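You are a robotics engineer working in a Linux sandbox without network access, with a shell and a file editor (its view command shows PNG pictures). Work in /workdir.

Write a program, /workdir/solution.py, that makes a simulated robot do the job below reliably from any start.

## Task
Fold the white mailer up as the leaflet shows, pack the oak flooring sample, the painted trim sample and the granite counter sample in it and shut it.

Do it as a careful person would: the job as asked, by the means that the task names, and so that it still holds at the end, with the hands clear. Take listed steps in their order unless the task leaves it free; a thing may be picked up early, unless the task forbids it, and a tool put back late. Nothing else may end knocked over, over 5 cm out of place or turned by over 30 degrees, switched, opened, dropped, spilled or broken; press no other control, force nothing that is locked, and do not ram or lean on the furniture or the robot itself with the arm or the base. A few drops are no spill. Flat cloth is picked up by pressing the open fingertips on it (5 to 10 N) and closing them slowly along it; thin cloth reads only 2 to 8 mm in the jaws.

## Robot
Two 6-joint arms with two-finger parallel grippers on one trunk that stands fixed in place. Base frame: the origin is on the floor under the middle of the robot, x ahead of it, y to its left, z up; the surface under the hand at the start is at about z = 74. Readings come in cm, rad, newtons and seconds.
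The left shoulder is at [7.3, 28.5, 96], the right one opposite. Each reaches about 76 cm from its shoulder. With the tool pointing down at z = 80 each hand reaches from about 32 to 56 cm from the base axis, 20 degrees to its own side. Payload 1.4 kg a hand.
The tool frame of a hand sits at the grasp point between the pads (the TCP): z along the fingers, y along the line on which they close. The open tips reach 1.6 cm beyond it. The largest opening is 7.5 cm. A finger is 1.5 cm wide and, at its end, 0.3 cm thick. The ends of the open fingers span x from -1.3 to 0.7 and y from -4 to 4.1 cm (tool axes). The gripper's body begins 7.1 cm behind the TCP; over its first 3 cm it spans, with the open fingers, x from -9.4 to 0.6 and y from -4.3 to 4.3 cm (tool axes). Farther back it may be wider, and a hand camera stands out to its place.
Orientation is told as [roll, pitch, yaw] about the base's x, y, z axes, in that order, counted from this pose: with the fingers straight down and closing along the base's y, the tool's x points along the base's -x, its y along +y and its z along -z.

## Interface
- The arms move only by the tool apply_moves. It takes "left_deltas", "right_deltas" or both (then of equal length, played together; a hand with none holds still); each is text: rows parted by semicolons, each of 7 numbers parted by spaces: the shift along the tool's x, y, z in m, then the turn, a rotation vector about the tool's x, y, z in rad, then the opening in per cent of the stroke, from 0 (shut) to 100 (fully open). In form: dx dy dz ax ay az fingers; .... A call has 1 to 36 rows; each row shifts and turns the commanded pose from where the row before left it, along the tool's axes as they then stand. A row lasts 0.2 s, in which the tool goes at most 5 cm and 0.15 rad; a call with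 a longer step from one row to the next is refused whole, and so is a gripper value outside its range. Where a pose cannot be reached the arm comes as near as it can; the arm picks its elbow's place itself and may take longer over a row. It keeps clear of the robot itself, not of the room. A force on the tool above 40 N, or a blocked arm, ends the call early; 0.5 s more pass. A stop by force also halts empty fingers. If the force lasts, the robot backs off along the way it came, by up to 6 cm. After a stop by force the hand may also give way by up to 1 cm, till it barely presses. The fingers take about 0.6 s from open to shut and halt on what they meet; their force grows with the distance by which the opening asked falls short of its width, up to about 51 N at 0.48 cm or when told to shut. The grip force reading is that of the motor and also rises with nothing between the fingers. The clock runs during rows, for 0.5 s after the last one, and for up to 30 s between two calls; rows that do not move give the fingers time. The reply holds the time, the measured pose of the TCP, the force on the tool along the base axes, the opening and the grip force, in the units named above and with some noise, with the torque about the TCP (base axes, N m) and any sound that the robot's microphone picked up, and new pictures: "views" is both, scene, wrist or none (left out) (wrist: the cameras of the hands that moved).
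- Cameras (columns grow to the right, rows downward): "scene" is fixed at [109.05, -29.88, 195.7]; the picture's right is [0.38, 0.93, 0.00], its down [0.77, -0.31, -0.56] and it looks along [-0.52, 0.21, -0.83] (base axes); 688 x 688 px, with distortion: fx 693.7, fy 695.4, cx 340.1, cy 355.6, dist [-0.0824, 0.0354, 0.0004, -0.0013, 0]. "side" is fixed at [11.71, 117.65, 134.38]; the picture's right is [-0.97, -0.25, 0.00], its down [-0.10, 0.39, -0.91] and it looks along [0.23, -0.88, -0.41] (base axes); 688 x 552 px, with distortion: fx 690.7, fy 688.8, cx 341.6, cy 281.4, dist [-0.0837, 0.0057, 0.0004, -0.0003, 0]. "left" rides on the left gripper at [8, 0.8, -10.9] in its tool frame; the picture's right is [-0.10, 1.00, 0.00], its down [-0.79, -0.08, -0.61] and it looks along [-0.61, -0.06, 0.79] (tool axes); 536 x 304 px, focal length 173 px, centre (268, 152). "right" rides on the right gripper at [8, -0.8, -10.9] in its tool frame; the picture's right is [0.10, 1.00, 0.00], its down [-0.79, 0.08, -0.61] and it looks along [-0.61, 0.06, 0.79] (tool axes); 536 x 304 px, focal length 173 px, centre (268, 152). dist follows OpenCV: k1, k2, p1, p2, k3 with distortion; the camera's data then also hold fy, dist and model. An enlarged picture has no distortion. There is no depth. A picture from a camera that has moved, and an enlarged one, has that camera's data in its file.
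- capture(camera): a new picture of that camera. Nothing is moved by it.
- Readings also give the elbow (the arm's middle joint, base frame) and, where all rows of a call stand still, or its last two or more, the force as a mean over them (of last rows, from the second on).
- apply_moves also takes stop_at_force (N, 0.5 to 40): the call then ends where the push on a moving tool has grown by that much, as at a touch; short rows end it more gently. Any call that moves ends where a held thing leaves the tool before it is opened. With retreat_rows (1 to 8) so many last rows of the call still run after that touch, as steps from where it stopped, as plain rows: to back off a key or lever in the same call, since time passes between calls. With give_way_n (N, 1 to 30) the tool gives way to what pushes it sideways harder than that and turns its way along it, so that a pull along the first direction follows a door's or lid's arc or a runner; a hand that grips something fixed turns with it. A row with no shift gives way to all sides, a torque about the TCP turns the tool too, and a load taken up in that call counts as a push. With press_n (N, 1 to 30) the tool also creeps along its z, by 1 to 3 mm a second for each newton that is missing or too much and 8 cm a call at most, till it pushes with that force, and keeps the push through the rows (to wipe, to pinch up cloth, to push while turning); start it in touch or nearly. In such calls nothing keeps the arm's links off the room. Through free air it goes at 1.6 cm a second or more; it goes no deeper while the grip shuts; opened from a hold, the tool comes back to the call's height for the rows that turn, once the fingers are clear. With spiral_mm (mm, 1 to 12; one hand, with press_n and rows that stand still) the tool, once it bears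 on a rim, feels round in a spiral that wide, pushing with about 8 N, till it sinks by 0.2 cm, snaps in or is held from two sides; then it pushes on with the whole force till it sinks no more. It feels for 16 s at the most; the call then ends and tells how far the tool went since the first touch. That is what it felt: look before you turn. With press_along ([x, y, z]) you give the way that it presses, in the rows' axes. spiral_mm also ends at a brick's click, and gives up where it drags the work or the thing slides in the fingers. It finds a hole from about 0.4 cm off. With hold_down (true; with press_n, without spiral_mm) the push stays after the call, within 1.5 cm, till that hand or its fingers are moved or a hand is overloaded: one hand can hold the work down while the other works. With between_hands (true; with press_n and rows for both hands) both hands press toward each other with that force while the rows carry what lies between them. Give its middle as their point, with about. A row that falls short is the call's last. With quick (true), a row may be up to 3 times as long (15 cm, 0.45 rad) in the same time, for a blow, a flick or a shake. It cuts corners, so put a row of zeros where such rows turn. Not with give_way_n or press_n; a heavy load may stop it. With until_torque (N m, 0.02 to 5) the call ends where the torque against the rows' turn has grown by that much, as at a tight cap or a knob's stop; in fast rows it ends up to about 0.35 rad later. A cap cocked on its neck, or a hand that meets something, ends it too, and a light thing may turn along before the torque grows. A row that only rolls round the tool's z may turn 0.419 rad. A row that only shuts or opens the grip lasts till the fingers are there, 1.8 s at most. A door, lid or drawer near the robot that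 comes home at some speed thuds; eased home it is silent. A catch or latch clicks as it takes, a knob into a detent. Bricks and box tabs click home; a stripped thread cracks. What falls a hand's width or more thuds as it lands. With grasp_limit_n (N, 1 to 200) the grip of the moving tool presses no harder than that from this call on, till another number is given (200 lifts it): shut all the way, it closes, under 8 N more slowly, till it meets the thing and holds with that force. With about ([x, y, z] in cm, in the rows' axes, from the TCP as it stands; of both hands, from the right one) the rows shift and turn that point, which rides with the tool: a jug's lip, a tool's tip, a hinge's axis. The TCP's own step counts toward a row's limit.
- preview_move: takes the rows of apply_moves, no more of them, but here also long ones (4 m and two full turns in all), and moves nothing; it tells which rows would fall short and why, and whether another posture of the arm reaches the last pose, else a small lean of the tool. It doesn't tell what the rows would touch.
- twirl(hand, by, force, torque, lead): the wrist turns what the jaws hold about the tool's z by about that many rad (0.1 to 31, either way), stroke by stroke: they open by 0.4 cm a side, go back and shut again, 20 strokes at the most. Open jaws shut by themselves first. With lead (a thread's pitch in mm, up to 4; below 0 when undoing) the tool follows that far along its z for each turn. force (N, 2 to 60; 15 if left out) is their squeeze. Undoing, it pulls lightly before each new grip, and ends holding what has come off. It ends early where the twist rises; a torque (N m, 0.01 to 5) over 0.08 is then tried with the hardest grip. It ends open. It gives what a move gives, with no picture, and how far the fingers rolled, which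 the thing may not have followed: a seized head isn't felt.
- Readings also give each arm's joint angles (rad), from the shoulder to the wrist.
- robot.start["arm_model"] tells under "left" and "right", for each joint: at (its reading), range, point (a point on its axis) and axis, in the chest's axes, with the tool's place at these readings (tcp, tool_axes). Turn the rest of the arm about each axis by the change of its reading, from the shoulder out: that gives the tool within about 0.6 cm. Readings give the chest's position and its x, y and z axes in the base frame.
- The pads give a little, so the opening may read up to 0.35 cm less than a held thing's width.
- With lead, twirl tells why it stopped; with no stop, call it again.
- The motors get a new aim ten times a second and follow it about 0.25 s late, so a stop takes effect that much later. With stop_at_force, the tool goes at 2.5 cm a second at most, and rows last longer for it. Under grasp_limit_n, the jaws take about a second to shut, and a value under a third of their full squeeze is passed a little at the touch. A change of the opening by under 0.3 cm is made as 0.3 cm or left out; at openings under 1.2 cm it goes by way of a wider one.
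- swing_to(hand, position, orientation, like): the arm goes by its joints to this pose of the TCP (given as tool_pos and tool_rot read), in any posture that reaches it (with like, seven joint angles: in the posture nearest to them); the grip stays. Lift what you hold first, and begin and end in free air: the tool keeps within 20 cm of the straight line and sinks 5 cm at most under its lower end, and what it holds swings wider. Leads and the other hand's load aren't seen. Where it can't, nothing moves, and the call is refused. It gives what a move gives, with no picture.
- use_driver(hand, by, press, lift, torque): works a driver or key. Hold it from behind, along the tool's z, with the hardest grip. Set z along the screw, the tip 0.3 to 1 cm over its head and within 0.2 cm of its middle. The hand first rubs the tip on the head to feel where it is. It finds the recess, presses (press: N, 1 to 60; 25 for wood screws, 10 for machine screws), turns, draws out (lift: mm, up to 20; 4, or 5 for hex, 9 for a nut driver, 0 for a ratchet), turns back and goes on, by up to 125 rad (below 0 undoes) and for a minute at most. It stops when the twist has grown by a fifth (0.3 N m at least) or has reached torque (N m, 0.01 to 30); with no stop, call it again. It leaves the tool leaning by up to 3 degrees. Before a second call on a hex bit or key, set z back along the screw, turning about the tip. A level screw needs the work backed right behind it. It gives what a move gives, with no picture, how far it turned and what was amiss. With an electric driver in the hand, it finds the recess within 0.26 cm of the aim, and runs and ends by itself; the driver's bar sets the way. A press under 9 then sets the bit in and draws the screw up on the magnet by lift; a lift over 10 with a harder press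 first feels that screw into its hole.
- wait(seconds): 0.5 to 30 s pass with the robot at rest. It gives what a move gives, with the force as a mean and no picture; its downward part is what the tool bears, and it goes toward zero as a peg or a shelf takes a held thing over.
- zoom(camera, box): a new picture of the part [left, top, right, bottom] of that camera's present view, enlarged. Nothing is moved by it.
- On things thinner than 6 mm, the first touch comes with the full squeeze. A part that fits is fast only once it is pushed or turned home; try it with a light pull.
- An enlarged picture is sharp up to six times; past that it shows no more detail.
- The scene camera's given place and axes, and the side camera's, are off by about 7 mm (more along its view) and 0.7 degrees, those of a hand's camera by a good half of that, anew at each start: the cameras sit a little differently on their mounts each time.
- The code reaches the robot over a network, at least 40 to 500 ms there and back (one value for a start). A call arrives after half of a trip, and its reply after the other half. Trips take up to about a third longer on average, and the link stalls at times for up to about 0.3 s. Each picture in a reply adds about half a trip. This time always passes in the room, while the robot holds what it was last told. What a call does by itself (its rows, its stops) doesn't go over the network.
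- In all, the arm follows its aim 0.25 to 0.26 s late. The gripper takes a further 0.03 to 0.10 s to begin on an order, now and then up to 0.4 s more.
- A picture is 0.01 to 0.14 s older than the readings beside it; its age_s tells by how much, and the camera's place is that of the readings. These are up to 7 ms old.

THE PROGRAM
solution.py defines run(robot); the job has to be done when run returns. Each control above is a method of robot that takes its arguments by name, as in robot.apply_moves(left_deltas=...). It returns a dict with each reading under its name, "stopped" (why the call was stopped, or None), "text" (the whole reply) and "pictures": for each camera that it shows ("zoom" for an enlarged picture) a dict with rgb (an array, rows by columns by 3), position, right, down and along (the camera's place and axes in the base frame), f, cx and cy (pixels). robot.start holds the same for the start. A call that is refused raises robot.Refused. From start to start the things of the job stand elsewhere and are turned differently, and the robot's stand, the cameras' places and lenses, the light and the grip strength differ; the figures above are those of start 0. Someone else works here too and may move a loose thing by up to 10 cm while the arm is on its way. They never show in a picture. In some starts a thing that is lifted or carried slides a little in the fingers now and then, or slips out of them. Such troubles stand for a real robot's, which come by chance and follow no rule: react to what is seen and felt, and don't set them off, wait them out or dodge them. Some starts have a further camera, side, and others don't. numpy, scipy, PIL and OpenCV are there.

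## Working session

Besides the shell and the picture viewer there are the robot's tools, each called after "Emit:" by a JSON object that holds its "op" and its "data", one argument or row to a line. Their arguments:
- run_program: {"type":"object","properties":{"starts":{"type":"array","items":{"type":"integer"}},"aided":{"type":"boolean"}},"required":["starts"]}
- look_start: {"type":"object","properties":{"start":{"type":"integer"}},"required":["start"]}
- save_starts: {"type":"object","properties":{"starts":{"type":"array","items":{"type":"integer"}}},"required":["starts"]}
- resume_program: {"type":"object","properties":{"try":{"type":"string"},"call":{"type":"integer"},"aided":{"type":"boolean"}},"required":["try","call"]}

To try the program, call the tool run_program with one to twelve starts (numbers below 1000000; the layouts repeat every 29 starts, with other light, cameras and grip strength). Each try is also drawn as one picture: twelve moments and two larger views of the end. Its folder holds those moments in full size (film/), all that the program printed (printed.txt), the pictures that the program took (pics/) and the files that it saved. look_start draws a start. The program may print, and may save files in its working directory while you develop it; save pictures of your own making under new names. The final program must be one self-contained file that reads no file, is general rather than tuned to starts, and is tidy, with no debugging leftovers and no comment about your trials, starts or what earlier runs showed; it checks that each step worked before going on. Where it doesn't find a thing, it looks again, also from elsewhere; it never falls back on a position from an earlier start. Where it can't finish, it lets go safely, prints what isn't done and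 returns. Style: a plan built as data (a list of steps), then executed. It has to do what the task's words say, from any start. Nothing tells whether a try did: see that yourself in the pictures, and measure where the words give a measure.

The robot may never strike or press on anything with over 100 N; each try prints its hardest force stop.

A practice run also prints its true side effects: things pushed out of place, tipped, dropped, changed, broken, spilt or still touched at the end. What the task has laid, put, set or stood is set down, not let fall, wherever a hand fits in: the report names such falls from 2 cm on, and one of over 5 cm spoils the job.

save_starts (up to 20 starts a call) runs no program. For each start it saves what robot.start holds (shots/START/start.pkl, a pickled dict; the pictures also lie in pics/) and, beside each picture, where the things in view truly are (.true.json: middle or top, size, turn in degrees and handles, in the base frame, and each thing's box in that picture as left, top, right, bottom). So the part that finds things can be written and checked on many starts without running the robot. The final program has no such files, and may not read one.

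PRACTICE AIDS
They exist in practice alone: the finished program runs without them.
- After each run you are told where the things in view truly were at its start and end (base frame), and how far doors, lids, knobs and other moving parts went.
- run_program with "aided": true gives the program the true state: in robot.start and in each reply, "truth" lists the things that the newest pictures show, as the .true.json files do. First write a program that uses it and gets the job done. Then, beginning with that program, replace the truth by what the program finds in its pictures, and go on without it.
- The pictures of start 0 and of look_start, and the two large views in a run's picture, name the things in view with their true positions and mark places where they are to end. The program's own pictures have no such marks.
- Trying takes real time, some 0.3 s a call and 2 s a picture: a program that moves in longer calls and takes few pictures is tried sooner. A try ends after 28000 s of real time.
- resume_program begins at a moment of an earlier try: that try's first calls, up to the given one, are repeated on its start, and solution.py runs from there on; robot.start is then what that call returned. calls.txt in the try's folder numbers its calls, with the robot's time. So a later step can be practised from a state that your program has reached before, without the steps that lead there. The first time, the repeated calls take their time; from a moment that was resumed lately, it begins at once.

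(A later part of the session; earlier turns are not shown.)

```bash
cd /workdir; ls dev/src; wc -l dev/src/*; ls runs | tail -20
```

```text
045 (87,89,91,100-108): 8/12; fails 87 pack fell short, 91 roll fell short, 108 no click, 106 layout19
10_model.py
20_arm.py
25_view.py
30_eyes.py
40_hands.py
45_samples.py
50_steps.py
60_plan.py
  138 dev/src/10_model.py
  204 dev/src/20_arm.py
  229 dev/src/25_view.py
  272 dev/src/30_eyes.py
  211 dev/src/40_hands.py
  265 dev/src/45_samples.py
  495 dev/src/50_steps.py
   47 dev/src/60_plan.py
 1861 total
043_start24
043_start27
043_start29
043_start30
043_start32
043_start34
043_start39
043_start57
045_start100
045_start101
045_start102
045_start103
045_start104
045_start105
045_start106
045_start107
045_start108
045_start87
045_start89
045_start91
```

```bash
cd /workdir/dev; cat src/50_steps.py
```

```text
# ---------------------------------------------------------------- the steps

HANDLE = 56


class Job(Tidier):
    """Each step goes on from the state that it finds, and ends by checking its result."""

    def __init__(self, robot):
        super().__init__(robot)
        self.locked = set()

    def lay_out_blank(self, slack=2.5):
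        """Has the flat blank at the place for the folding, with room round it."""
        if self.attempt > 1:
            self.locate(*SAMPLES)
            self.make_room()
        for go in range(7):
            if apart(self.eyes.place, self.work) < (1 + go / 8 if go else slack):
                return
            self.slide_blank()
        raise Trouble("the blank does not follow the fingers")

    def slide_blank(self):
        """Drags the blank by a fingertip on each side."""
        def path(side, at, turn):
            return [self.key(side, (*at, CARD), turn, push=-8 * Z, pace=2, place=place) for place in places]

        def stance(side):
            stances = [((along, 13), tool(heading, lean)) for along in (0, 4, -4) for heading, lean in ((-65, 10), (-90, 10), (-40, 25))]
            return max(stances, key=lambda choice: min(1, self.ease(side, *path(side, *choice)[::len(places) - 1])))

        count = 3 + int(apart(self.eyes.place, self.work) / 1.2)
        places = way(self.eyes.place, self.work, count)
        stances = {side: stance(side) for side in SIDES}
        self.reach({side: self.press_keys(side, *stances[side], 8)[0] for side in SIDES})
        places, paths = way(self.eyes.place, self.work, count), {}
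        for side in SIDES:
            keys = path(side, *stances[side])
            pulled = [key._replace(push=key.push + 6.5 * unit(key.position - last.position + 1e-6)) for last, key in zip(keys, keys[1:])]
            eased = keys[-1]._replace(push=np.zeros(3))
            paths[side] = [*self.press_keys(side, *stances[side], 8)[1:], *pulled, pulled[-1], eased, eased,
                           eased._replace(position=eased.position + 5 * Z)]
        self.rig.move(paths)
        self.eyes.expect_at(0.25 * places[0] + 0.75 * self.work)
        self.look()

    def fold_back_ear(self, side):
        """Lifts a back ear and lays it over, so that it comes to rest upright."""
        self.lay_out_blank()
        if self.eyes.angle("back ear", side) < 26:
            self.lift_edge(side, (8.4 - 0.5 * (self.attempt % 3), 9), 4.85)
            self.look(side, back_ear=(35, 22))
            require(self.eyes.angle("back ear", side) > 26, "the ear stays down")
        turn, hinge = tool(0, 12, 25), vec(8.4, 9, 0.15)
        self.arrive(side, self.key(side, hinge + (0, 6, 6), turn), 7)
        self.move(side, self.key(side, hinge + (0, 6, 1), turn, pace=2),
                  *self.crease(side, hinge, Y, Z, 3.6, turn, 30, 172, 1.6, 2, 1.2), self.key(side, hinge + (0, 0, 8), turn))
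        self.look(side, back_ear=(78, 22))
        require(self.eyes.angle("back ear", side) > 72, "the ear springs back")

    def lift_inner_wall(self, side):
        if self.eyes.inner_rise(side) < 25:
            self.lay_out_blank()
            self.lift_edge(side, (0, 16.9), 6.9)
            self.look(side, wall_top=(16, 8), inner_wall=(20, 20))
            require(self.eyes.inner_rise(side) > 25, "the inner wall stays down")

    def flap_key(self, side, angle, along, gap, pitch=0, slide=0, **more):
        """The key with the jaws on an inner wall that stands at an angle, with the floor tipped about its front crease."""
        tip, hinge = about(Y, -pitch), vec(-5.4, 0, 0.15)
        at = vec(2, 16.9 + along * cos(angle), 0.4 + along * sin(angle))
        return self.key(side, hinge + tip @ (at - hinge) + slide * X, tip @ tool(0, 0, 90 - angle), gap, **more)

    def take_inner_wall(self, side):
        def by_edge(beyond, **more):
            return self.key(side, edge - beyond * turn[:, 2], turn, 4.5, **more)

        rise, turn = max(self.eyes.inner_rise(side), 33), tool(0, 0, 90 - HANDLE)
        edge = vec(2, 16.9 + 6.9 * cos(rise), 0.3 + 6.9 * sin(rise))
        self.arrive(side, by_edge(3), 11)
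        self.move(side, by_edge(-1.6, pace=1.6), self.flap_key(side, HANDLE, 3.2, 4.5, pace=1),
                  *[self.flap_key(side, HANDLE, 2.4, 0)] * 3, self.flap_key(side, HANDLE, 2.4, 0, push=-2 * Z), grasp_limit_n=60)
        require(self.arms[side].gap > 0.12, "the inner wall is not in the jaws")

    def crease_front_wall(self):
        """Tips the floor forward by a side flap, so that the table bends the front wall."""
        side = SIDES[self.attempt % 4 < 2]
        self.lift_inner_wall(side)
        self.lay_out_blank()
        self.take_inner_wall(side)
        self.travel({-side: self.rest_key(-side)})
        most = 49.4 - self.eyes.place[0]
        keys = [self.flap_key(side, HANDLE, 2.4, 0, pitch, min(most, 3 * sin(2 * pitch) + 33 * (1 - cos(pitch))), push=-3 * Z, pace=1.8)
                for pitch in np.linspace(0, 72, 13)]
        ending = [self.flap_key(side, 42, along, gap, 0, 0.7) for along, gap in ((2.4, 0), (2.4, 3), (2.4, 3), (9.5, 3))]
        self.move(side, *keys, *keys[-1:] * 7, *keys[::-1], *ending)
        self.eyes.expect_at(self.eyes.place + (0.7, 0, 0))
        self.look(side, front_wall=(27, 14), wall_top=(12, 8), inner_wall=(28, 13))
        require(self.eyes.angle("front wall") > 20, "the front wall stays down")

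    def wall_key(self, side, height, gap, **more):
        """The key with the jaws over the upright front wall's top edge."""
        return self.key(side, (-5.4, 5.3, height), tool(-90, 41), gap, **more)

    def stand_front_wall(self):
        """Bends the front wall well past upright with the near finger's pad, so that it stays standing."""
        def key(angle, shift=(0, 0, 0), force=3, pace=1.4):
            ray, onward = vec(-cos(angle), 0, sin(angle)), vec(sin(angle), 0, cos(angle))
            at = vec(-5.4, 5, 0.15) + (7.06 * ray - 2 * Z if angle < 90 else 5.06 * ray) - 0.15 * onward + shift
            return self.key(LEFT, at, tool(-90, 30), np.interp(angle, (45, 110), (7, 3.2)), -1,
                            push=force * (onward - np.interp(angle, (40, 70), (1, 0)) * ray), pace=pace)

        if self.eyes.angle("front wall") < 20:
            self.crease_front_wall()
        self.lay_out_blank()
        start = max(self.eyes.angle("front wall"), 27)
        self.arrive(LEFT, key(start, (-1.3, 0, 6), 0, 3), 10, ((4.2, 4), tool(-10, 5, 24), 21))
        self.move(LEFT, key(start, (-1.3, 0, 0), 0, 2), key(start, force=0), *map(key, np.linspace(start, 145, 8)), *[key(145)] * 3)
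        on_ears = self.tip(LEFT, -1)[2]
        for force in range(14, 32, 2):
            self.move(LEFT, *[key(145)._replace(push=force * self.frame(LEFT)[0] @ vec(0.3, 0, -0.95))] * 3)
            if on_ears - self.tip(LEFT, -1)[2] > 1.1:
                break
        self.rig.wait(4)
        self.move(LEFT, key(145), key(145), key(130, force=0), key(100, force=0), self.wall_key(LEFT, 5.4, 5, pace=1.5))
        for side in SIDES:
            self.expect(side, front_ear=(-32, 18))
        self.look(front_wall=(88, 20))
        require(self.eyes.angle("front wall") > 86 - 3 * self.attempt, "the front wall springs back")

    def hold_front_wall(self, side):
        if self.holding(side, "front wall"):
            return
        if np.linalg.norm(self.arms[side].key.position - self.wall_key(side, 5.4, 5).position) > 1.5:
            self.reach({side: self.wall_key(side, 10, 5)})
        self.move(side, self.wall_key(side, 5.4, 5, pace=2), *[self.wall_key(side, 5.4, 0)] * 2,
                  self.wall_key(side, 5.4, 0, push=-7 * Z), grasp_limit_n=40)
        self.note_hold(side, "front wall", 0.12, 0.6)
        self.expect(side, front_wall=(90, 3))

    def fold_front_ear(self, side):
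        self.hold_front_wall(-side)
        turn, hinge = tool(-90, 46, 8), vec(-5.7, 9, 4.2)
        start = min(-42, self.eyes.angle("front ear", side))
        behind = hinge + about(Z, -start) @ vec(-2.3, 3.4, 0)
        self.reach({side: self.key(side, behind + 6 * Z, turn)})
        self.move(side, self.key(side, behind, turn, pace=2),
                  *self.crease(side, hinge, Y, X, 3.4, turn, start, 160, 2.0, 1.5), self.key(side, hinge + (3, 3, 6), turn))
        self.look(side, front_ear=(80, 25))
        require(self.eyes.angle("front ear", side) > 72, "the ear springs back")

    def take_back_ear(self, side):
        def key(gap, back=0, **more):
            wall, turn = self.eyes.angle("back wall"), tool(0, 5)
            at = vec(5.4, 9, 0.15) + about(Y, -wall) @ vec(4.2, 0, 2.3)
            return self.key(side, at - back * turn[:, 2], turn, gap, **more)

        self.reach({side: key(4, 5)})
        self.move(side, key(4, 4), key(4, pace=1.5), key(0), key(0), grasp_limit_n=60)
        self.note_hold(side, "back ear", 0.12, 0.6)

    def swing_back_wall(self, side, goal):
        """Turns the back wall to an angle by the ear in the jaws."""
        def key(angle):
            turn = about(-axes[:, 1] * side, angle - wall)
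            return Key(hinge + turn @ (held.position - hinge), turn @ held.turn, 0, -(3 + angle / 20) * Z, 1)

        wall, held, (axes, origin) = self.eyes.angle("back wall"), self.arms[side].key, self.frame(side)
        hinge = origin + axes @ vec(5.4, 0, 0.15)
        self.move(side, *map(key, np.linspace(wall, goal, 2 + int(abs(goal - wall) / 7))))
        self.look(back_wall=(goal, 5))

    def raise_back_wall(self):
        """Takes the back wall up hand over hand by its ears, and leaves the right hand holding it."""
        if not self.holding(RIGHT, "back ear"):
            if not self.holding(LEFT, "back ear"):
                self.hold_front_wall(RIGHT)
                self.take_back_ear(LEFT)
                self.swing_back_wall(LEFT, 48)
            self.take_back_ear(RIGHT)
            self.carry(SIDES, self.bench + 1.5 * X)
        if LEFT in self.holds:
            self.release(LEFT)
            self.move(LEFT, self.scoop_key(LEFT, 24, 12, 10, 48, pace=4))
        if abs(self.eyes.angle("back wall") - 90) > 4:
            self.swing_back_wall(RIGHT, 90)
        require(self.holding(RIGHT, "back ear") and abs(self.eyes.angle("back wall") - 90) < 5, "the back wall is not upright")

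    def scoop_key(self, side, y, z, lean, bank, gap=0, pace=1.2, **more):
        """The key with the inner finger's tip at a point of the side's cross-section."""
        return self.key(side, (0.8, y, z), about(X, -bank) @ tool(0, lean), gap, -1, pace=pace, **more)

    def raise_side(self, side):
        """Lifts the outer wall by the foot of the inner one, gets under it and pushes it upright."""
        def by_foot(angle):
            ray = vec(0, cos(angle), sin(angle))
            return self.scoop_key(side, *(vec(0, 9.33, 0.15) + 8.1 * ray)[1:], 10, 48, push=-3 * ray)

        if self.eyes.angle("outer wall", side) < 18:
            edge = 16.9 + 6.9 * cos(max(25, self.eyes.inner_rise(side)))
            self.reach({side: self.scoop_key(side, edge + 2.5, 3.5, 10, 48)}, 10)
            self.move(side, self.scoop_key(side, edge + 1, 0.9, 10, 48), self.scoop_key(side, 18.6, 0.8, 10, 48),
                      *map(by_foot, (5, 15, 25, 35, 45, 55, 65, 65)),
                      self.scoop_key(side, 17.5, 5.5, 10, 48), self.scoop_key(side, 18, 1.6, 10, 48))
            self.look(side, outer_wall=(22, 13))
            require(self.eyes.angle("outer wall", side) > 12, "the side wall stays down")
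        else:
            self.reach({side: self.scoop_key(side, 22, 3.5, 10, 48)}, 14)
            self.move(side, self.scoop_key(side, 18, 1.6, 10, 48))
        self.move(side, *(self.scoop_key(side, *point) for point in (
            (15.2, 1.2, 10, 48), (14.7, 3.7, 16, 56), (13.6, 6.8, 24, 64, 3), (11.8, 10, 34, 64, 6.4),
            (8.8, 10.9, 42, 58, 7), (6, 10, 42, 50, 6.4))))
        self.look(side, outer_wall=(78, 25), wall_top=(self.eyes.angle("wall top", side) + 5, 8),
                  inner_wall=(self.eyes.angle("inner wall", side) + 15, 15))
        require(self.eyes.angle("outer wall", side) > 55, "the side wall has not come up")

    def ridge_key(self, side, z, gap, force=0, **more):
        """The key with the jaws astride a rolled side and the palm toward its ridge."""
        return self.key(side, (1.5, 9, z), tool(0, 42), gap, push=-force * Z, **more)._replace(lever=vec(0.6, 0, -5.6))

    def seat_side(self, side):
        """Squeezes the inner wall over its slots and presses the ridge down in a light grip, till both tabs click home."""
        def press(gap, force, rows=1):
            return [self.ridge_key(side, 2.2, gap, force, pace=1)] * rows

        def home():
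            return self.rig.clicks - before >= 2

        before = self.rig.clicks
        self.expect(side, outer_wall=(70, 20), wall_top=(45, 15), inner_wall=(85, 20))
        self.move(side, self.ridge_key(side, 3.2, 3, pace=1), *press(2.6, 4), grasp_limit_n=60)
        hardest = next((force for force in (27, 25, 23, 21) if self.rig.allows(side, *press(0, force + 1))), 19)
        for force, grip in ((4, 5), (12, 3), (0, 8), (18, 2), (8, 5), (15, 10)):
            self.move(side, *press(0, force, 7), grasp_limit_n=60)
            self.move(side, *press(0, force, 2), *press(0, hardest, 7), grasp_limit_n=grip)
            if not home():
                self.move(side, *press(1.4, hardest, 4))
            if home():
                break
            self.move(side, *press(2.4, 19, 5), *press(2.4, 8), grasp_limit_n=60)
        require(home(), "the tabs do not click home")
        self.locked.add(side)
        self.move(side, *press(2, hardest, 4), *press(2, 12), *press(0, 12, 4), grasp_limit_n=25)
        self.note_hold(side, "side", 0.5, 1.5)

    def hold_side(self, side):
        if not self.holding(side, "side"):
            self.reach({side: self.ridge_key(side, 9, 3)}, 11)
            self.move(side, self.ridge_key(side, 3.5, 3, pace=1.5), *[self.ridge_key(side, 3.5, 0)] * 3,
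                      self.ridge_key(side, 3.5, 0, 6), grasp_limit_n=25)
            self.note_hold(side, "side", 0.5, 1.5)

    def lock_side(self, side):
        """Rolls a side over both ears and locks it, while the other hand holds the mailer."""
        if side in self.locked:
            return
        if -side in self.locked:
            self.hold_side(-side)
        else:
            self.raise_back_wall()
        self.raise_side(side)
        self.move(side, *(self.scoop_key(side, y, z, 42, bank, gap) for y, z, bank, gap in (
            (4.8, 8.3, 34, 5.8), (4.4, 6.3, 16, 5.4), (5.2, 4.6, 5, 4.4))))
        self.look(side, outer_wall=(90, 5), wall_top=(27, 10), inner_wall=(100, 10))
        self.seat_side(side)
        self.look(side, outer_wall=(90, 2), wall_top=(87, 2), inner_wall=(93, 2), front_ear=(90, 2), back_ear=(90, 2))

    def place_box(self, slack=3):
        """Has the open box standing free, where both hands reach it."""
        if apart(self.eyes.place, self.bench) > slack:
            if not self.holds:
                self.hold_side(self.side_of(self.eyes.place))
            self.carry(list(self.holds), self.bench)
        if self.holds:
            self.release(*SIDES)
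            self.look()
        require(min(self.eyes.angle("outer wall", side) for side in SIDES) > 75, "a side has come open")

    def lies_in_box(self, name):
        """Whether a sample that has left the jaws over the box is nowhere on the table."""
        return name in self.survey(name) or (np.abs(seen_from(self.eyes.place, self.eyes.samples[name])) < (6, 9)).all()

    def lay_in(self, name):
        grip = self.hover(name, PACKING_LEANS)
        if grip is None:
            self.shift(name, self.needed_room())
            raise Trouble("the %s lies awkwardly" % name)
        require(apart(self.eyes.place, self.bench) < 4, "the box has been moved")
        beside = grip._replace(place=vec(*placed((-1, 20 * grip.side), self.eyes.place), self.eyes.place[2]))
        self.grasp(name, grip)
        self.convey(name, grip.side, *self.skim(grip, beside))
        self.rig.settle(grip.side)
        self.look()
        require(apart(self.eyes.place, self.bench) < 4, "the box has been moved")
        above, inside = (grip._replace(place=self.eyes.place, bank=bank) for bank in (16, 8))
        beside, gap = beside._replace(bank=16), SAMPLES[name].width + 0.5
        self.convey(name, grip.side, self.grip_key(beside, 9, 0))
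        self.over_box = True
        self.convey(name, grip.side, self.grip_key(above, 9, 0), self.grip_key(above, 5, 0, pace=1.8))
        self.set_down(name, inside, CARD + THICKNESS * (len(SAMPLES) - len(self.eyes.samples)), gap)
        self.move(grip.side, self.grip_key(inside, 4.5, gap, pace=2), self.grip_key(above, 6.5, gap, pace=2),
                  self.grip_key(above, 9, gap), self.grip_key(beside, 9, gap))

    def pack(self, name):
        """Lays a sample in the box, on top of those that are there."""
        self.place_box()
        if not (self.over_box and self.lies_in_box(name)):
            self.over_box = False
            self.lay_in(name)
        self.over_box = False
        del self.eyes.samples[name]

    def on_lid(self, tilt, bend, beyond, y):
        """A point on the tuck, or for `beyond` below 0 on the lid, with the lid tilted forward from upright."""
        angle = tilt + bend * (beyond > 0)
        hinge = vec(5.4, y, 7.2)
        return hinge + 10.39 * vec(-sin(tilt), 0, cos(tilt)) + beyond * vec(-sin(angle), 0, cos(angle))

    def lid_tilt(self):
        return self.eyes.angle("back wall") + self.eyes.angle("lid") - 90

    def hold_lid(self, side):
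        """Clamps the lid's edge together with the flat wing beside it."""
        def clamp(tilt, y, gap, **more):
            return self.key(side, self.on_lid(tilt, 0, -6.3, y), about(Y, -tilt) @ tool(-89, 73), gap, **more)

        self.reach({side: clamp(self.lid_tilt(), 16, 5), -side: self.wing_key(-side, -15, 10, 1)}, 14)
        tilt = self.lid_tilt()
        self.move(side, clamp(tilt, 7.2, 5, pace=2), *[clamp(tilt, 7.2, 0)] * 3, clamp(0, 7.2, 0, push=-5 * Z), grasp_limit_n=200)
        self.note_hold(side, "lid", 0.12, 0.6)
        self.look(lid=(0, 4))

    def wing_key(self, side, angle, radius, gap, **more):
        """The key with the jaws' front finger at an angle round a wing's hinge."""
        turn, height = tool(np.interp(angle, (60, 140), (-78, -89)), 70), np.interp(angle, (100, 150), (12.2, 11.4))
        return self.key(side, (5.4 - radius * sin(angle), 8.2 + radius * cos(angle), height), turn, gap, -1, **more)

    def watch_key(self, side):
        """The key from which a hand's camera sees the standing lid's flaps."""
        return self.key(side, (-1, 17, 21), tool(-75, 62), 6)

    def sweep(self, side, key, goals, force):
        """Pushes a flap of the lid from angle to angle, harder while the finger lags; a hand that holds the lid pushes back."""
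        def braced(key):
            return held._replace(push=-key.push * (1, 1, 0.5), lever=held.turn.T @ (key.position - held.position))

        held, least, most, stage = self.arms[-side].key, 0.75 * force, 1.7 * force, 0
        for _ in range(len(goals) + 4):
            keys = [key(angle, force) for angle in (goals[stage] - 10, goals[stage])]
            self.rig.move({side: keys, **({-side: list(map(braced, keys))} if -side in self.holds else {})})
            lag = (keys[-1].position - self.arms[side].pose()[0]) @ unit(keys[-1].push)
            force, stage = np.clip(force + 1.3 * lag, least, most), stage + (lag < 1)
            if stage == len(goals):
                break
        return {-side: [held]}

    def pinch_wing(self, side):
        """Sweeps a wing forward with one finger and squeezes it against the lid."""
        def key(angle, force):
            radius, gap = np.interp(angle, (60, 130), (4.3, 3.5)), np.interp(angle, (10, 35, 60, 85, 110, 130), (0, 2, 5, 6, 6, 5))
            return self.wing_key(side, angle, radius, gap, push=force * vec(-cos(angle), -sin(angle), 0), pace=1.2)

        if self.holding(side, "wing"):
            return
        start = self.wing_key(side, -15, 10, 1)
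        if np.linalg.norm(self.arms[side].key.position - start.position) > 3:
            self.reach({side: start}, 14)
        behind = np.clip(self.eyes.angle("wing", side), -20, 0)
        self.move(side, self.wing_key(side, behind - 15, 8, 1), key(behind - 20, 0), key(5, 0))
        eased = self.sweep(side, key, (35, 65, 95, 125), 2.5)
        self.rig.move({side: [self.wing_key(side, 160, 3, 2.4, pace=1), *[self.wing_key(side, 174, 3, 0)] * 6], **eased}, grasp_limit_n=40)
        self.note_hold(side, "wing", 0.4, 1.5)
        self.expect(side, wing=(172, 3), lid=(0, 4))

    def fold_tuck(self):
        """Sweeps the tuck forward and down with one finger and squeezes it against the lid, which the right hand holds."""
        def key(bend, radius, force=0, gap=None, aside=0, pace=1.4):
            turn = tool(np.interp(bend, (70, 130), (-80, -89)), 70)
            gap = np.interp(bend, (20, 80), (2, 6.6)) if gap is None else gap
            return self.key(LEFT, self.on_lid(0, bend, radius, aside + np.interp(bend, (100, 150), (3.6, 5.2))), turn, gap, -1,
                            push=force * vec(-cos(bend), 0, -sin(bend)), pace=pace)

        if not self.holding(RIGHT, "wing"):
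            self.place_box(6)
            if self.eyes.angle("wing", LEFT) < 45:
                self.hold_lid(LEFT)
            self.pinch_wing(RIGHT)
        self.release(LEFT)
        self.carry((RIGHT,), self.bench)
        behind = min(0, self.lid_tilt() * 3.4 + self.eyes.angle("tuck")) - 25
        self.reach({LEFT: key(behind, 5.2, aside=9, pace=3)}, 20)
        self.move(LEFT, key(behind, 5.2, pace=2), key(-5, 5.2))
        eased = self.sweep(LEFT, lambda bend, force: key(bend, np.interp(bend, (20, 100), (5, 3.7)), force), (25, 50, 75, 100, 125), 6)
        self.rig.move({LEFT: [key(145, 3.4, 3, 3.4, pace=0.8), key(165, 3, 1, 1.4, pace=0.8), *[key(174, 2.8, 0, 0)] * 20], **eased},
                      grasp_limit_n=30)
        pinched = 0.4 < self.arms[LEFT].gap < 3.8
        self.move(LEFT, key(150, 3.4, 0, 3.5), key(120, 4.4, 0, 6), key(80, 5, 0, 6), key(80, 5, 0, 6, 11, 3), self.watch_key(LEFT))
        self.look(tuck=(82, 12) if pinched else (60, 30))
        require(self.eyes.angle("tuck") > (60 if pinched else 74), "the tuck springs back")

    def fold_wings(self):
        for side in (RIGHT, LEFT):
            self.pinch_wing(side)
        self.rig.wait(3)
        self.holds.clear()
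        self.rig.move({side: [self.wing_key(side, 130, 3.4, 5, pace=1.5), self.wing_key(side, 90, 4, 6), self.wing_key(side, 30, 9, 6),
                              self.watch_key(side)] for side in SIDES})
        for side in SIDES:
            self.expect(side, wing=(100, 13))
        self.look()
        require(min(self.eyes.angle("wing", side) for side in SIDES) > 65, "a wing springs back")
        self.square_wings()

    def square_wings(self):
        """Draws the over-bent wings back by their free edges; the creases' friction leaves them where they are put."""
        def key(side, angle, back=0, pace=1):
            turn, edge = tool(-20, 70), vec(5.4 - 6.05 * sin(angle), 8.2 + 6.05 * cos(angle), 12.8)
            return self.key(side, edge - 0.75 * Y + (1.7 - back) * turn[:, 2], turn, pace=pace)

        aside = {side: self.key(side, (-3.5, 12, 15), tool(-45, 68)) for side in SIDES}
        self.rig.move({side: [aside[side], key(side, 114, 4.3, 2)] for side in SIDES})
        self.look()
        for goal in 3 * self.attempt + vec(94, 91, 88, 85):
            bent = [side for side in SIDES if self.eyes.angle("wing", side) > 96]
            if bent:
                self.rig.move({side: [key(side, 114), *[key(side, goal, pace=0.6)] * 3, key(side, 114), key(side, 114, 4.3, 2)]
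                               for side in bent})
                for side in bent:
                    self.expect(side, wing=(96, 5))
                self.look()
        self.rig.move({side: [aside[side], self.watch_key(side)] for side in SIDES})
        require(min(self.eyes.angle("wing", side) for side in SIDES) > 87, "a wing stands out too far")

    def lid_key(self, tilt, roll, lean, gap=FULL_GAP, **more):
        """The key with the back finger on the lid's outside."""
        turn = tool(-78, lean) @ about(Z, roll)
        return self.key(LEFT, self.on_lid(tilt, 0, -3.3, 5.3) + 0.15 * Z - 0.55 * turn[:, 0], turn, gap, 1, **more)

    def lower_lid(self):
        """Brings the lid down with one finger on its back, while the other steers the tuck in behind the front wall."""
        def straddle(tilt, bend, down=3.3, y=5.3, slack=0, **more):
            ends = self.on_lid(tilt, bend, -3.3, y), self.on_lid(tilt, bend, down, y)
            fingers, span = tool(-78, 70)[:, 2], ends[0] - ends[1]
            span = span - Y * (span @ fingers) / fingers[1]
            turn = np.column_stack([cross(unit(span), fingers), unit(span), fingers])
            gap = min(FULL_GAP, np.linalg.norm(span) + 0.35 + slack)
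            return self.key(LEFT, sum(ends) / 2 - (0.55 + slack / 2) * turn[:, 0], turn, gap, **more)

        beside = {LEFT: straddle(self.lid_tilt(), self.eyes.angle("tuck"), y=13, slack=2), RIGHT: self.wing_key(RIGHT, 30, 14, 6)}
        self.reach(beside, 9)
        tilt, bend = self.lid_tilt(), self.eyes.angle("tuck")
        self.move(LEFT, straddle(tilt, bend, slack=2, pace=2), straddle(tilt, bend))
        force, stages = 4.5, [((12, 100), (24, 110)), ((36, 116), (46, 120, 3.2)), ((56, 122, 3), (64, 122, 2.7))]
        for _ in range(6):
            keys = [straddle(*point, pace=1, push=force * vec(-0.25, 0, -1)) for point in stages[0]]
            self.move(LEFT, *keys)
            lag = self.arms[LEFT].pose()[0][2] - keys[-1].position[2]
            self.expect(LEFT, lid=(stages[0][-1][0], 7), tuck=(stages[0][-1][1], 10))
            self.eyes.look()
            force = np.clip(force + 1.5 * lag, 2, 10)
            stages = stages[1:] if lag < 0.7 else [stages[0][-1:]] + stages[1:]
            if not stages:
                break
        down = dict(pace=0.8, push=-force * Z)
        self.move(LEFT, straddle(71, 114, 2.2, **down), self.lid_key(76, 10, 66, 5.5, **down),
                  self.lid_key(83, -5, 58, **down), self.lid_key(90, -10, 45, **down))

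    def shut_lid(self):
        if self.lid_tilt() < 72:
            self.lower_lid()
        else:
            self.reach({LEFT: self.lid_key(50, -10, 45)}, 14)
            self.move(LEFT, self.lid_key(90, -10, 45, pace=1))
        self.move(LEFT, *[self.lid_key(90, -10, 45, push=-12 * Z)] * 10, self.lid_key(90, -10, 45),
                  self.key(LEFT, (-3, 8, 14), tool(-78, 45), FULL_GAP, pace=1.5))
        self.expect(LEFT, lid=(85, 22), tuck=(92, 8))
        self.rest(14)
        self.look()
        require(self.lid_tilt() > 78, "the lid springs up")

    def back_off(self, give_up=False):
        """Takes the hands that hold nothing, or both, away from the work, and sees how things stand."""
        self.put_back()
        if give_up:
            self.release(*SIDES)
        for side, arm in self.arms.items():
            if not self.holding(side, self.holds.get(side, "nothing")):
                self.holds.pop(side, None)
                if arm.key.position[2] < TABLE + 22:
                    self.let_go(side, min(FULL_GAP, arm.gap + (0.8 if arm.gap > 4 else 2.5)), 4 * Z - 5 * arm.key.turn[:, 2])
        if not (give_up or self.eyes.look() or self.holds):
            self.locate()
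```

```bash
cd /workdir/dev; cat src/20_arm.py; cat src/60_plan.py
```

```text
# ---------------------------------------------------------------- the arms

DOWN = np.diag([-1.0, 1.0, -1.0])
FINGERTIP = vec(0, 0, 1.6)
FULL_GAP = 7.5

Key = namedtuple("Key", "position turn gap push pace lever", defaults=[FINGERTIP])
Key.__doc__ = "A TCP pose, the jaws' gap, the force to exert, the cm per row on the way and the tool's point that exerts it."


class Arm:
    """Kinematics and joint springs of one arm, and what it was last told."""

    UPPER, FORE, KINK, WRIST, TOOL = 26.4, 25.224, 0.2402, 7.41, vec(4.43, 0, 16.61)
    LOW = vec(-2.58, -1.535, 0.035, -1.535, -1.535, -2.059)
    HIGH = vec(2.58, 2.059, 3.054, 1.535, 1.535, 2.059)
    STIFFNESS = vec(7000, 6900, 6300, 1570, 1280, 1120)
    FRICTION = vec(22, 50, 46, 10, 9, 5)

    def __init__(self, side, reply):
        self.side, self.name, self.base = side, NAME[side], vec(6, 30 * side, 96)
        self.offset = np.zeros(6)
        self.trim = np.zeros(6)
        self.lead = np.zeros(6)
        self.adrift = False
        self.read(reply)
        self.take_over(self.gap)
        if np.linalg.norm(rotvec(self.told[1] @ DOWN)) < 0.04:
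            self.told = (self.told[0], DOWN)

    def read(self, reply):
        self.reading = (np.array(reply[self.name + "_tool_pos"], float),
                        Rotation.from_euler("xyz", reply[self.name + "_tool_rot"]).as_matrix() @ DOWN)
        self.joints = self.solve(*self.reading)[0]
        self.gap = reply[self.name + "_gripper_width"]
        self.force = np.array(reply[self.name + "_force"], float)

    @property
    def loaded(self):
        """Whether the jaws are shut on something as wide as a sample."""
        return bool(self.key.gap < 1 and self.gap > 4)

    def take_over(self, gap):
        """Goes on from where the arm stands."""
        self.told = self.reading
        self.key = Key(*self.pose(), gap, np.zeros(3), 3)
        self.aim = self.joints + self.offset

    def fall_back(self, before, after, lack):
        """Goes on from a row that ended short by so many cm and rad."""
        (position, turn), self.key, self.aim = after
        shift, spin = (capped(back, most) for back, most in zip((before[0][0] - position, rotvec(turn.T @ before[0][1])), lack))
        self.told, self.adrift = (position + shift, turn @ rotation(spin)), True

    def pose(self):
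        return self.chain(self.joints + self.offset)[:2]

    def chain(self, q):
        """The TCP's position and turn, and a point on each joint's axis with that axis."""
        out = vec(np.cos(q[0]), np.sin(q[0]), 0)
        across = vec(-out[1], out[0], 0)

        def ray(angle):
            return np.sin(angle) * out + np.cos(angle) * Z

        shoulder = self.base + 2 * out
        elbow = shoulder + self.UPPER * ray(q[1])
        pitch = elbow + self.FORE * ray(q[1] + q[2] - self.KINK)
        link, yaw_axis = ray(q[1:4].sum()), ray(q[1:4].sum() + np.pi / 2)
        wrist = pitch + self.WRIST * link
        z = np.cos(q[4]) * link + np.sin(q[4]) * cross(yaw_axis, link)
        x = np.cos(q[5]) * yaw_axis + np.sin(q[5]) * cross(z, yaw_axis)
        turn = np.column_stack([x, cross(z, x), z])
        return (wrist + turn @ self.TOOL, turn, np.array([self.base, shoulder, elbow, pitch, wrist, wrist]),
                np.array([Z, across, across, across, yaw_axis, z]))

    def solve(self, position, turn):
        """The joint angles of a pose, and by how many rad they keep off the nearest limit."""
        wrist, z = position - turn @ self.TOOL - self.base, turn[:, 2]
        swing = np.arctan2(wrist[1], wrist[0])
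        out = vec(np.cos(swing), np.sin(swing), 0)
        yaw = -np.arcsin(np.clip(z @ vec(-out[1], out[0], 0), -1, 1))
        dip = np.arctan2(z @ out, z[2]) % (2 * np.pi)
        yaw_axis = np.cos(dip) * out - np.sin(dip) * Z
        roll = np.arctan2(turn[:, 0] @ cross(z, yaw_axis), turn[:, 0] @ yaw_axis)
        far, high = wrist @ out - 2 - self.WRIST * np.sin(dip), wrist[2] - self.WRIST * np.cos(dip)
        span = np.hypot(far, high)
        bend = np.arccos(np.clip((span ** 2 - self.UPPER ** 2 - self.FORE ** 2) / (2 * self.UPPER * self.FORE), -1, 1))
        lift = np.arctan2(far, high) - np.arctan2(self.FORE * np.sin(bend), self.UPPER + self.FORE * np.cos(bend))
        q = vec(swing, lift, bend + self.KINK, dip - lift - bend - self.KINK, yaw, roll)
        return q, min((q - self.LOW).min(), (self.HIGH - q).min(), (self.UPPER + self.FORE - span) / 10)

    def torques(self, q, key):
        position, turn, points, axes = self.chain(q)
        return np.cross(axes, position + turn @ key.lever - points) @ key.push

    def row(self, key):
        """The row that brings the true hand to the key, allowing for soft joints and their friction."""
        q = self.solve(key.position, key.turn)[0]
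        slack = self.FRICTION / self.STIFFNESS
        self.lead = np.clip(self.lead + q - self.aim, -slack, slack)
        order = q - self.offset + self.trim + self.lead + self.torques(q, key) / self.STIFFNESS
        position, turn = self.chain(np.clip(order, self.LOW + 0.01, self.HIGH - 0.01))[:2]
        shift, spin = self.told[1].T @ (position - self.told[0]), rotvec(self.told[1].T @ turn)
        shift, spin = np.round(capped(shift / 100, 0.049), 5), np.round(capped(spin, 0.148), 5)
        self.told = (self.told[0] + self.told[1] @ shift * 100, self.told[1] @ rotation(spin))
        self.key, self.aim = key, q
        return " ".join("%.5f" % v for v in (*shift, *spin)) + " %.1f" % min(100, 100 * key.gap / FULL_GAP)

    def between(self, keys):
        """One key for each row on straight lines through the keys."""
        rows, last = [], self.key
        for key in keys:
            spin = rotvec(last.turn.T @ key.turn)
            count = int(max(1, *np.ceil([np.linalg.norm(key.position - last.position) / key.pace - 1e-6,
                                         np.linalg.norm(spin) / 0.13, np.linalg.norm(key.push - last.push) / 6,
                                         abs(key.gap - last.gap) / 2.6])))
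            for share in np.arange(1, count + 1) / count:
                position, gap, push = (a + (b - a) * share for a, b in (
                    (last.position, key.position), (last.gap, key.gap), (last.push, key.push)))
                rows.append(key._replace(position=position, turn=last.turn @ rotation(spin * share), gap=gap, push=push))
            last = key
        return rows

    def swing(self, start, end):
        """Keys from one pose to another by the joints."""
        a, b = self.solve(start.position, start.turn)[0], self.solve(end.position, end.turn)[0]
        coarse = [self.chain(q)[:2] for q in np.linspace(a, b, 9)]
        count = int(1 + 8 * max(max(np.linalg.norm(p - q) / 4.2, np.linalg.norm(rotvec(r.T @ s)) / 0.125)
                                for (p, r), (q, s) in zip(coarse, coarse[1:])))
        return [Key(*self.chain(a + (b - a) * share)[:2], start.gap + (end.gap - start.gap) * share, end.push, 4.5)
                for share in np.arange(1, count + 1) / count]


class Rig:
    """Plays keys on the two arms."""

    def __init__(self, robot):
        self.robot, self.reply, self.clicks = robot, robot.start, 0
        self.arms = {side: Arm(side, robot.start) for side in SIDES}

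    def take(self, reply):
        self.reply = reply
        self.clicks += (reply.get("heard") or "").count("click")
        for arm in self.arms.values():
            arm.read(reply)
        return reply

    def move(self, paths, carrying=False, **options):
        """Plays a list of keys on each of the given sides, together.

        Card that gives way in the jaws ends a call like a lost load; unless a load is carried, the move goes on.
        """
        rows = {side: self.arms[side].between(keys) for side, keys in paths.items()}
        count = max(map(len, rows.values()))
        rows = {side: keys + keys[-1:] * (count - len(keys)) for side, keys in rows.items()}
        for first in range(0, count, 36):
            deltas, trail = {}, {}
            for side, keys in rows.items():
                arm = self.arms[side]
                trail[side], texts = [(arm.told, arm.key, arm.aim)], []
                for key in keys[first:first + 36]:
                    texts.append(arm.row(key))
                    trail[side].append((arm.told, arm.key, arm.aim))
                deltas[NAME[side] + "_deltas"] = ";".join(texts)
            reply = self.take(self.robot.apply_moves(**deltas, **options))
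            if reply["stopped"]:
                for side, arm in self.arms.items():
                    arm.told, arm.adrift = arm.reading, True
                    if side in rows:
                        arm.take_over(arm.key.gap)
                given = re.search(r"row (\d+).*held thing left", reply["stopped"])
                if carrying or not given:
                    raise Trouble(reply["stopped"])
                done = min(first + int(given[1]), count - 1)
                rest = {side: [arm.key] for side, arm in self.arms.items() if arm.key.push.any()}
                for side, keys in rows.items():
                    self.arms[side].key, rest[side] = keys[done], keys[done:]
                return self.move(rest, count == 1, **options)
            short = re.findall(r"(left|right) hand out of reach.*?row (\d+).*?short by ([\d.]+) cm and ([\d.]+) rad", reply["text"])
            if short:
                row, lacks = min(int(found[1]) for found in short), {name: (float(cm), float(rad)) for name, _, cm, rad in short}
                for side in rows:
                    self.arms[side].fall_back(trail[side][row - 1], trail[side][row], lacks.get(NAME[side], (0, 0)))
                raise Trouble("the %s hand fell short" % short[0][0])

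    def allows(self, side, *keys):
        """Whether an arm can be told these keys; a hard push takes its order far beyond where the hand stands."""
        arm = copy(self.arms[side])
        rows = ";".join(map(arm.row, arm.between(keys)))
        return "fall short" not in self.robot.preview_move(**{arm.name + "_deltas": rows})["text"]

    def settle(self, side):
        """In free air, takes up what the arm lacks to its key. After a stop, it is the last order that is in doubt."""
        arm = self.arms[side]
        if arm.adrift:
            arm.told, arm.adrift = arm.chain(arm.joints + arm.trim + arm.lead)[:2], False
        elif arm.aim[2] > 0.75:
            arm.trim = np.clip(arm.trim + 0.4 * (arm.aim - arm.joints - arm.offset), -0.05, 0.05)

    def wait(self, seconds):
        self.take(self.robot.wait(seconds=seconds))


# ---------------------------------------------------------------- the plan

Step = namedtuple("Step", "what action arguments tries", defaults=[(), 4])

PLAN = [
    Step("find the mailer and the samples", Job.choose_places, tries=2),
    Step("make room for the folding", Job.make_room, tries=6),
    Step("lay out the blank", Job.lay_out_blank, (1,)),
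    Step("crease the left back ear", Job.fold_back_ear, (LEFT,), 8),
    Step("crease the left inner wall", Job.lift_inner_wall, (LEFT,), 8),
    Step("crease the right back ear", Job.fold_back_ear, (RIGHT,), 8),
    Step("crease the right inner wall", Job.lift_inner_wall, (RIGHT,), 8),
    Step("stand the front wall up", Job.stand_front_wall, tries=6),
    Step("fold the right front ear in", Job.fold_front_ear, (RIGHT,)),
    Step("fold the left front ear in", Job.fold_front_ear, (LEFT,)),
    Step("raise the back wall", Job.raise_back_wall),
    Step("roll the left side over and lock it", Job.lock_side, (LEFT,)),
    Step("roll the right side over and lock it", Job.lock_side, (RIGHT,)),
    Step("stand the box free", Job.place_box, (1,)),
    *(Step("pack the " + name, Job.pack, (name,), 6) for name in SAMPLES),
    Step("fold the tuck", Job.fold_tuck),
    Step("fold the wings", Job.fold_wings),
    Step("shut the lid", Job.shut_lid),
]


def perform(job, step, troubles):
    """Tries a step till its check holds; gives what was last amiss, or None."""
    for job.attempt in range(step.tries):
        try:
            if job.attempt:
                job.back_off()
            return step.action(job, *step.arguments)
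        except troubles as trouble:
            amiss = str(trouble)
    return amiss


def run(robot):
    job, troubles = Job(robot), (Trouble, robot.Refused)
    for number, step in enumerate(PLAN):
        amiss = perform(job, step, troubles)
        if amiss:
            perform(job, Step("let go", Job.back_off, (True,), 2), troubles)
            print("Could not %s: %s. Not done: %s." % (step.what, amiss, "; ".join(left.what for left in PLAN[number:])))
            return
    print("The mailer is folded, packed and shut.")
```

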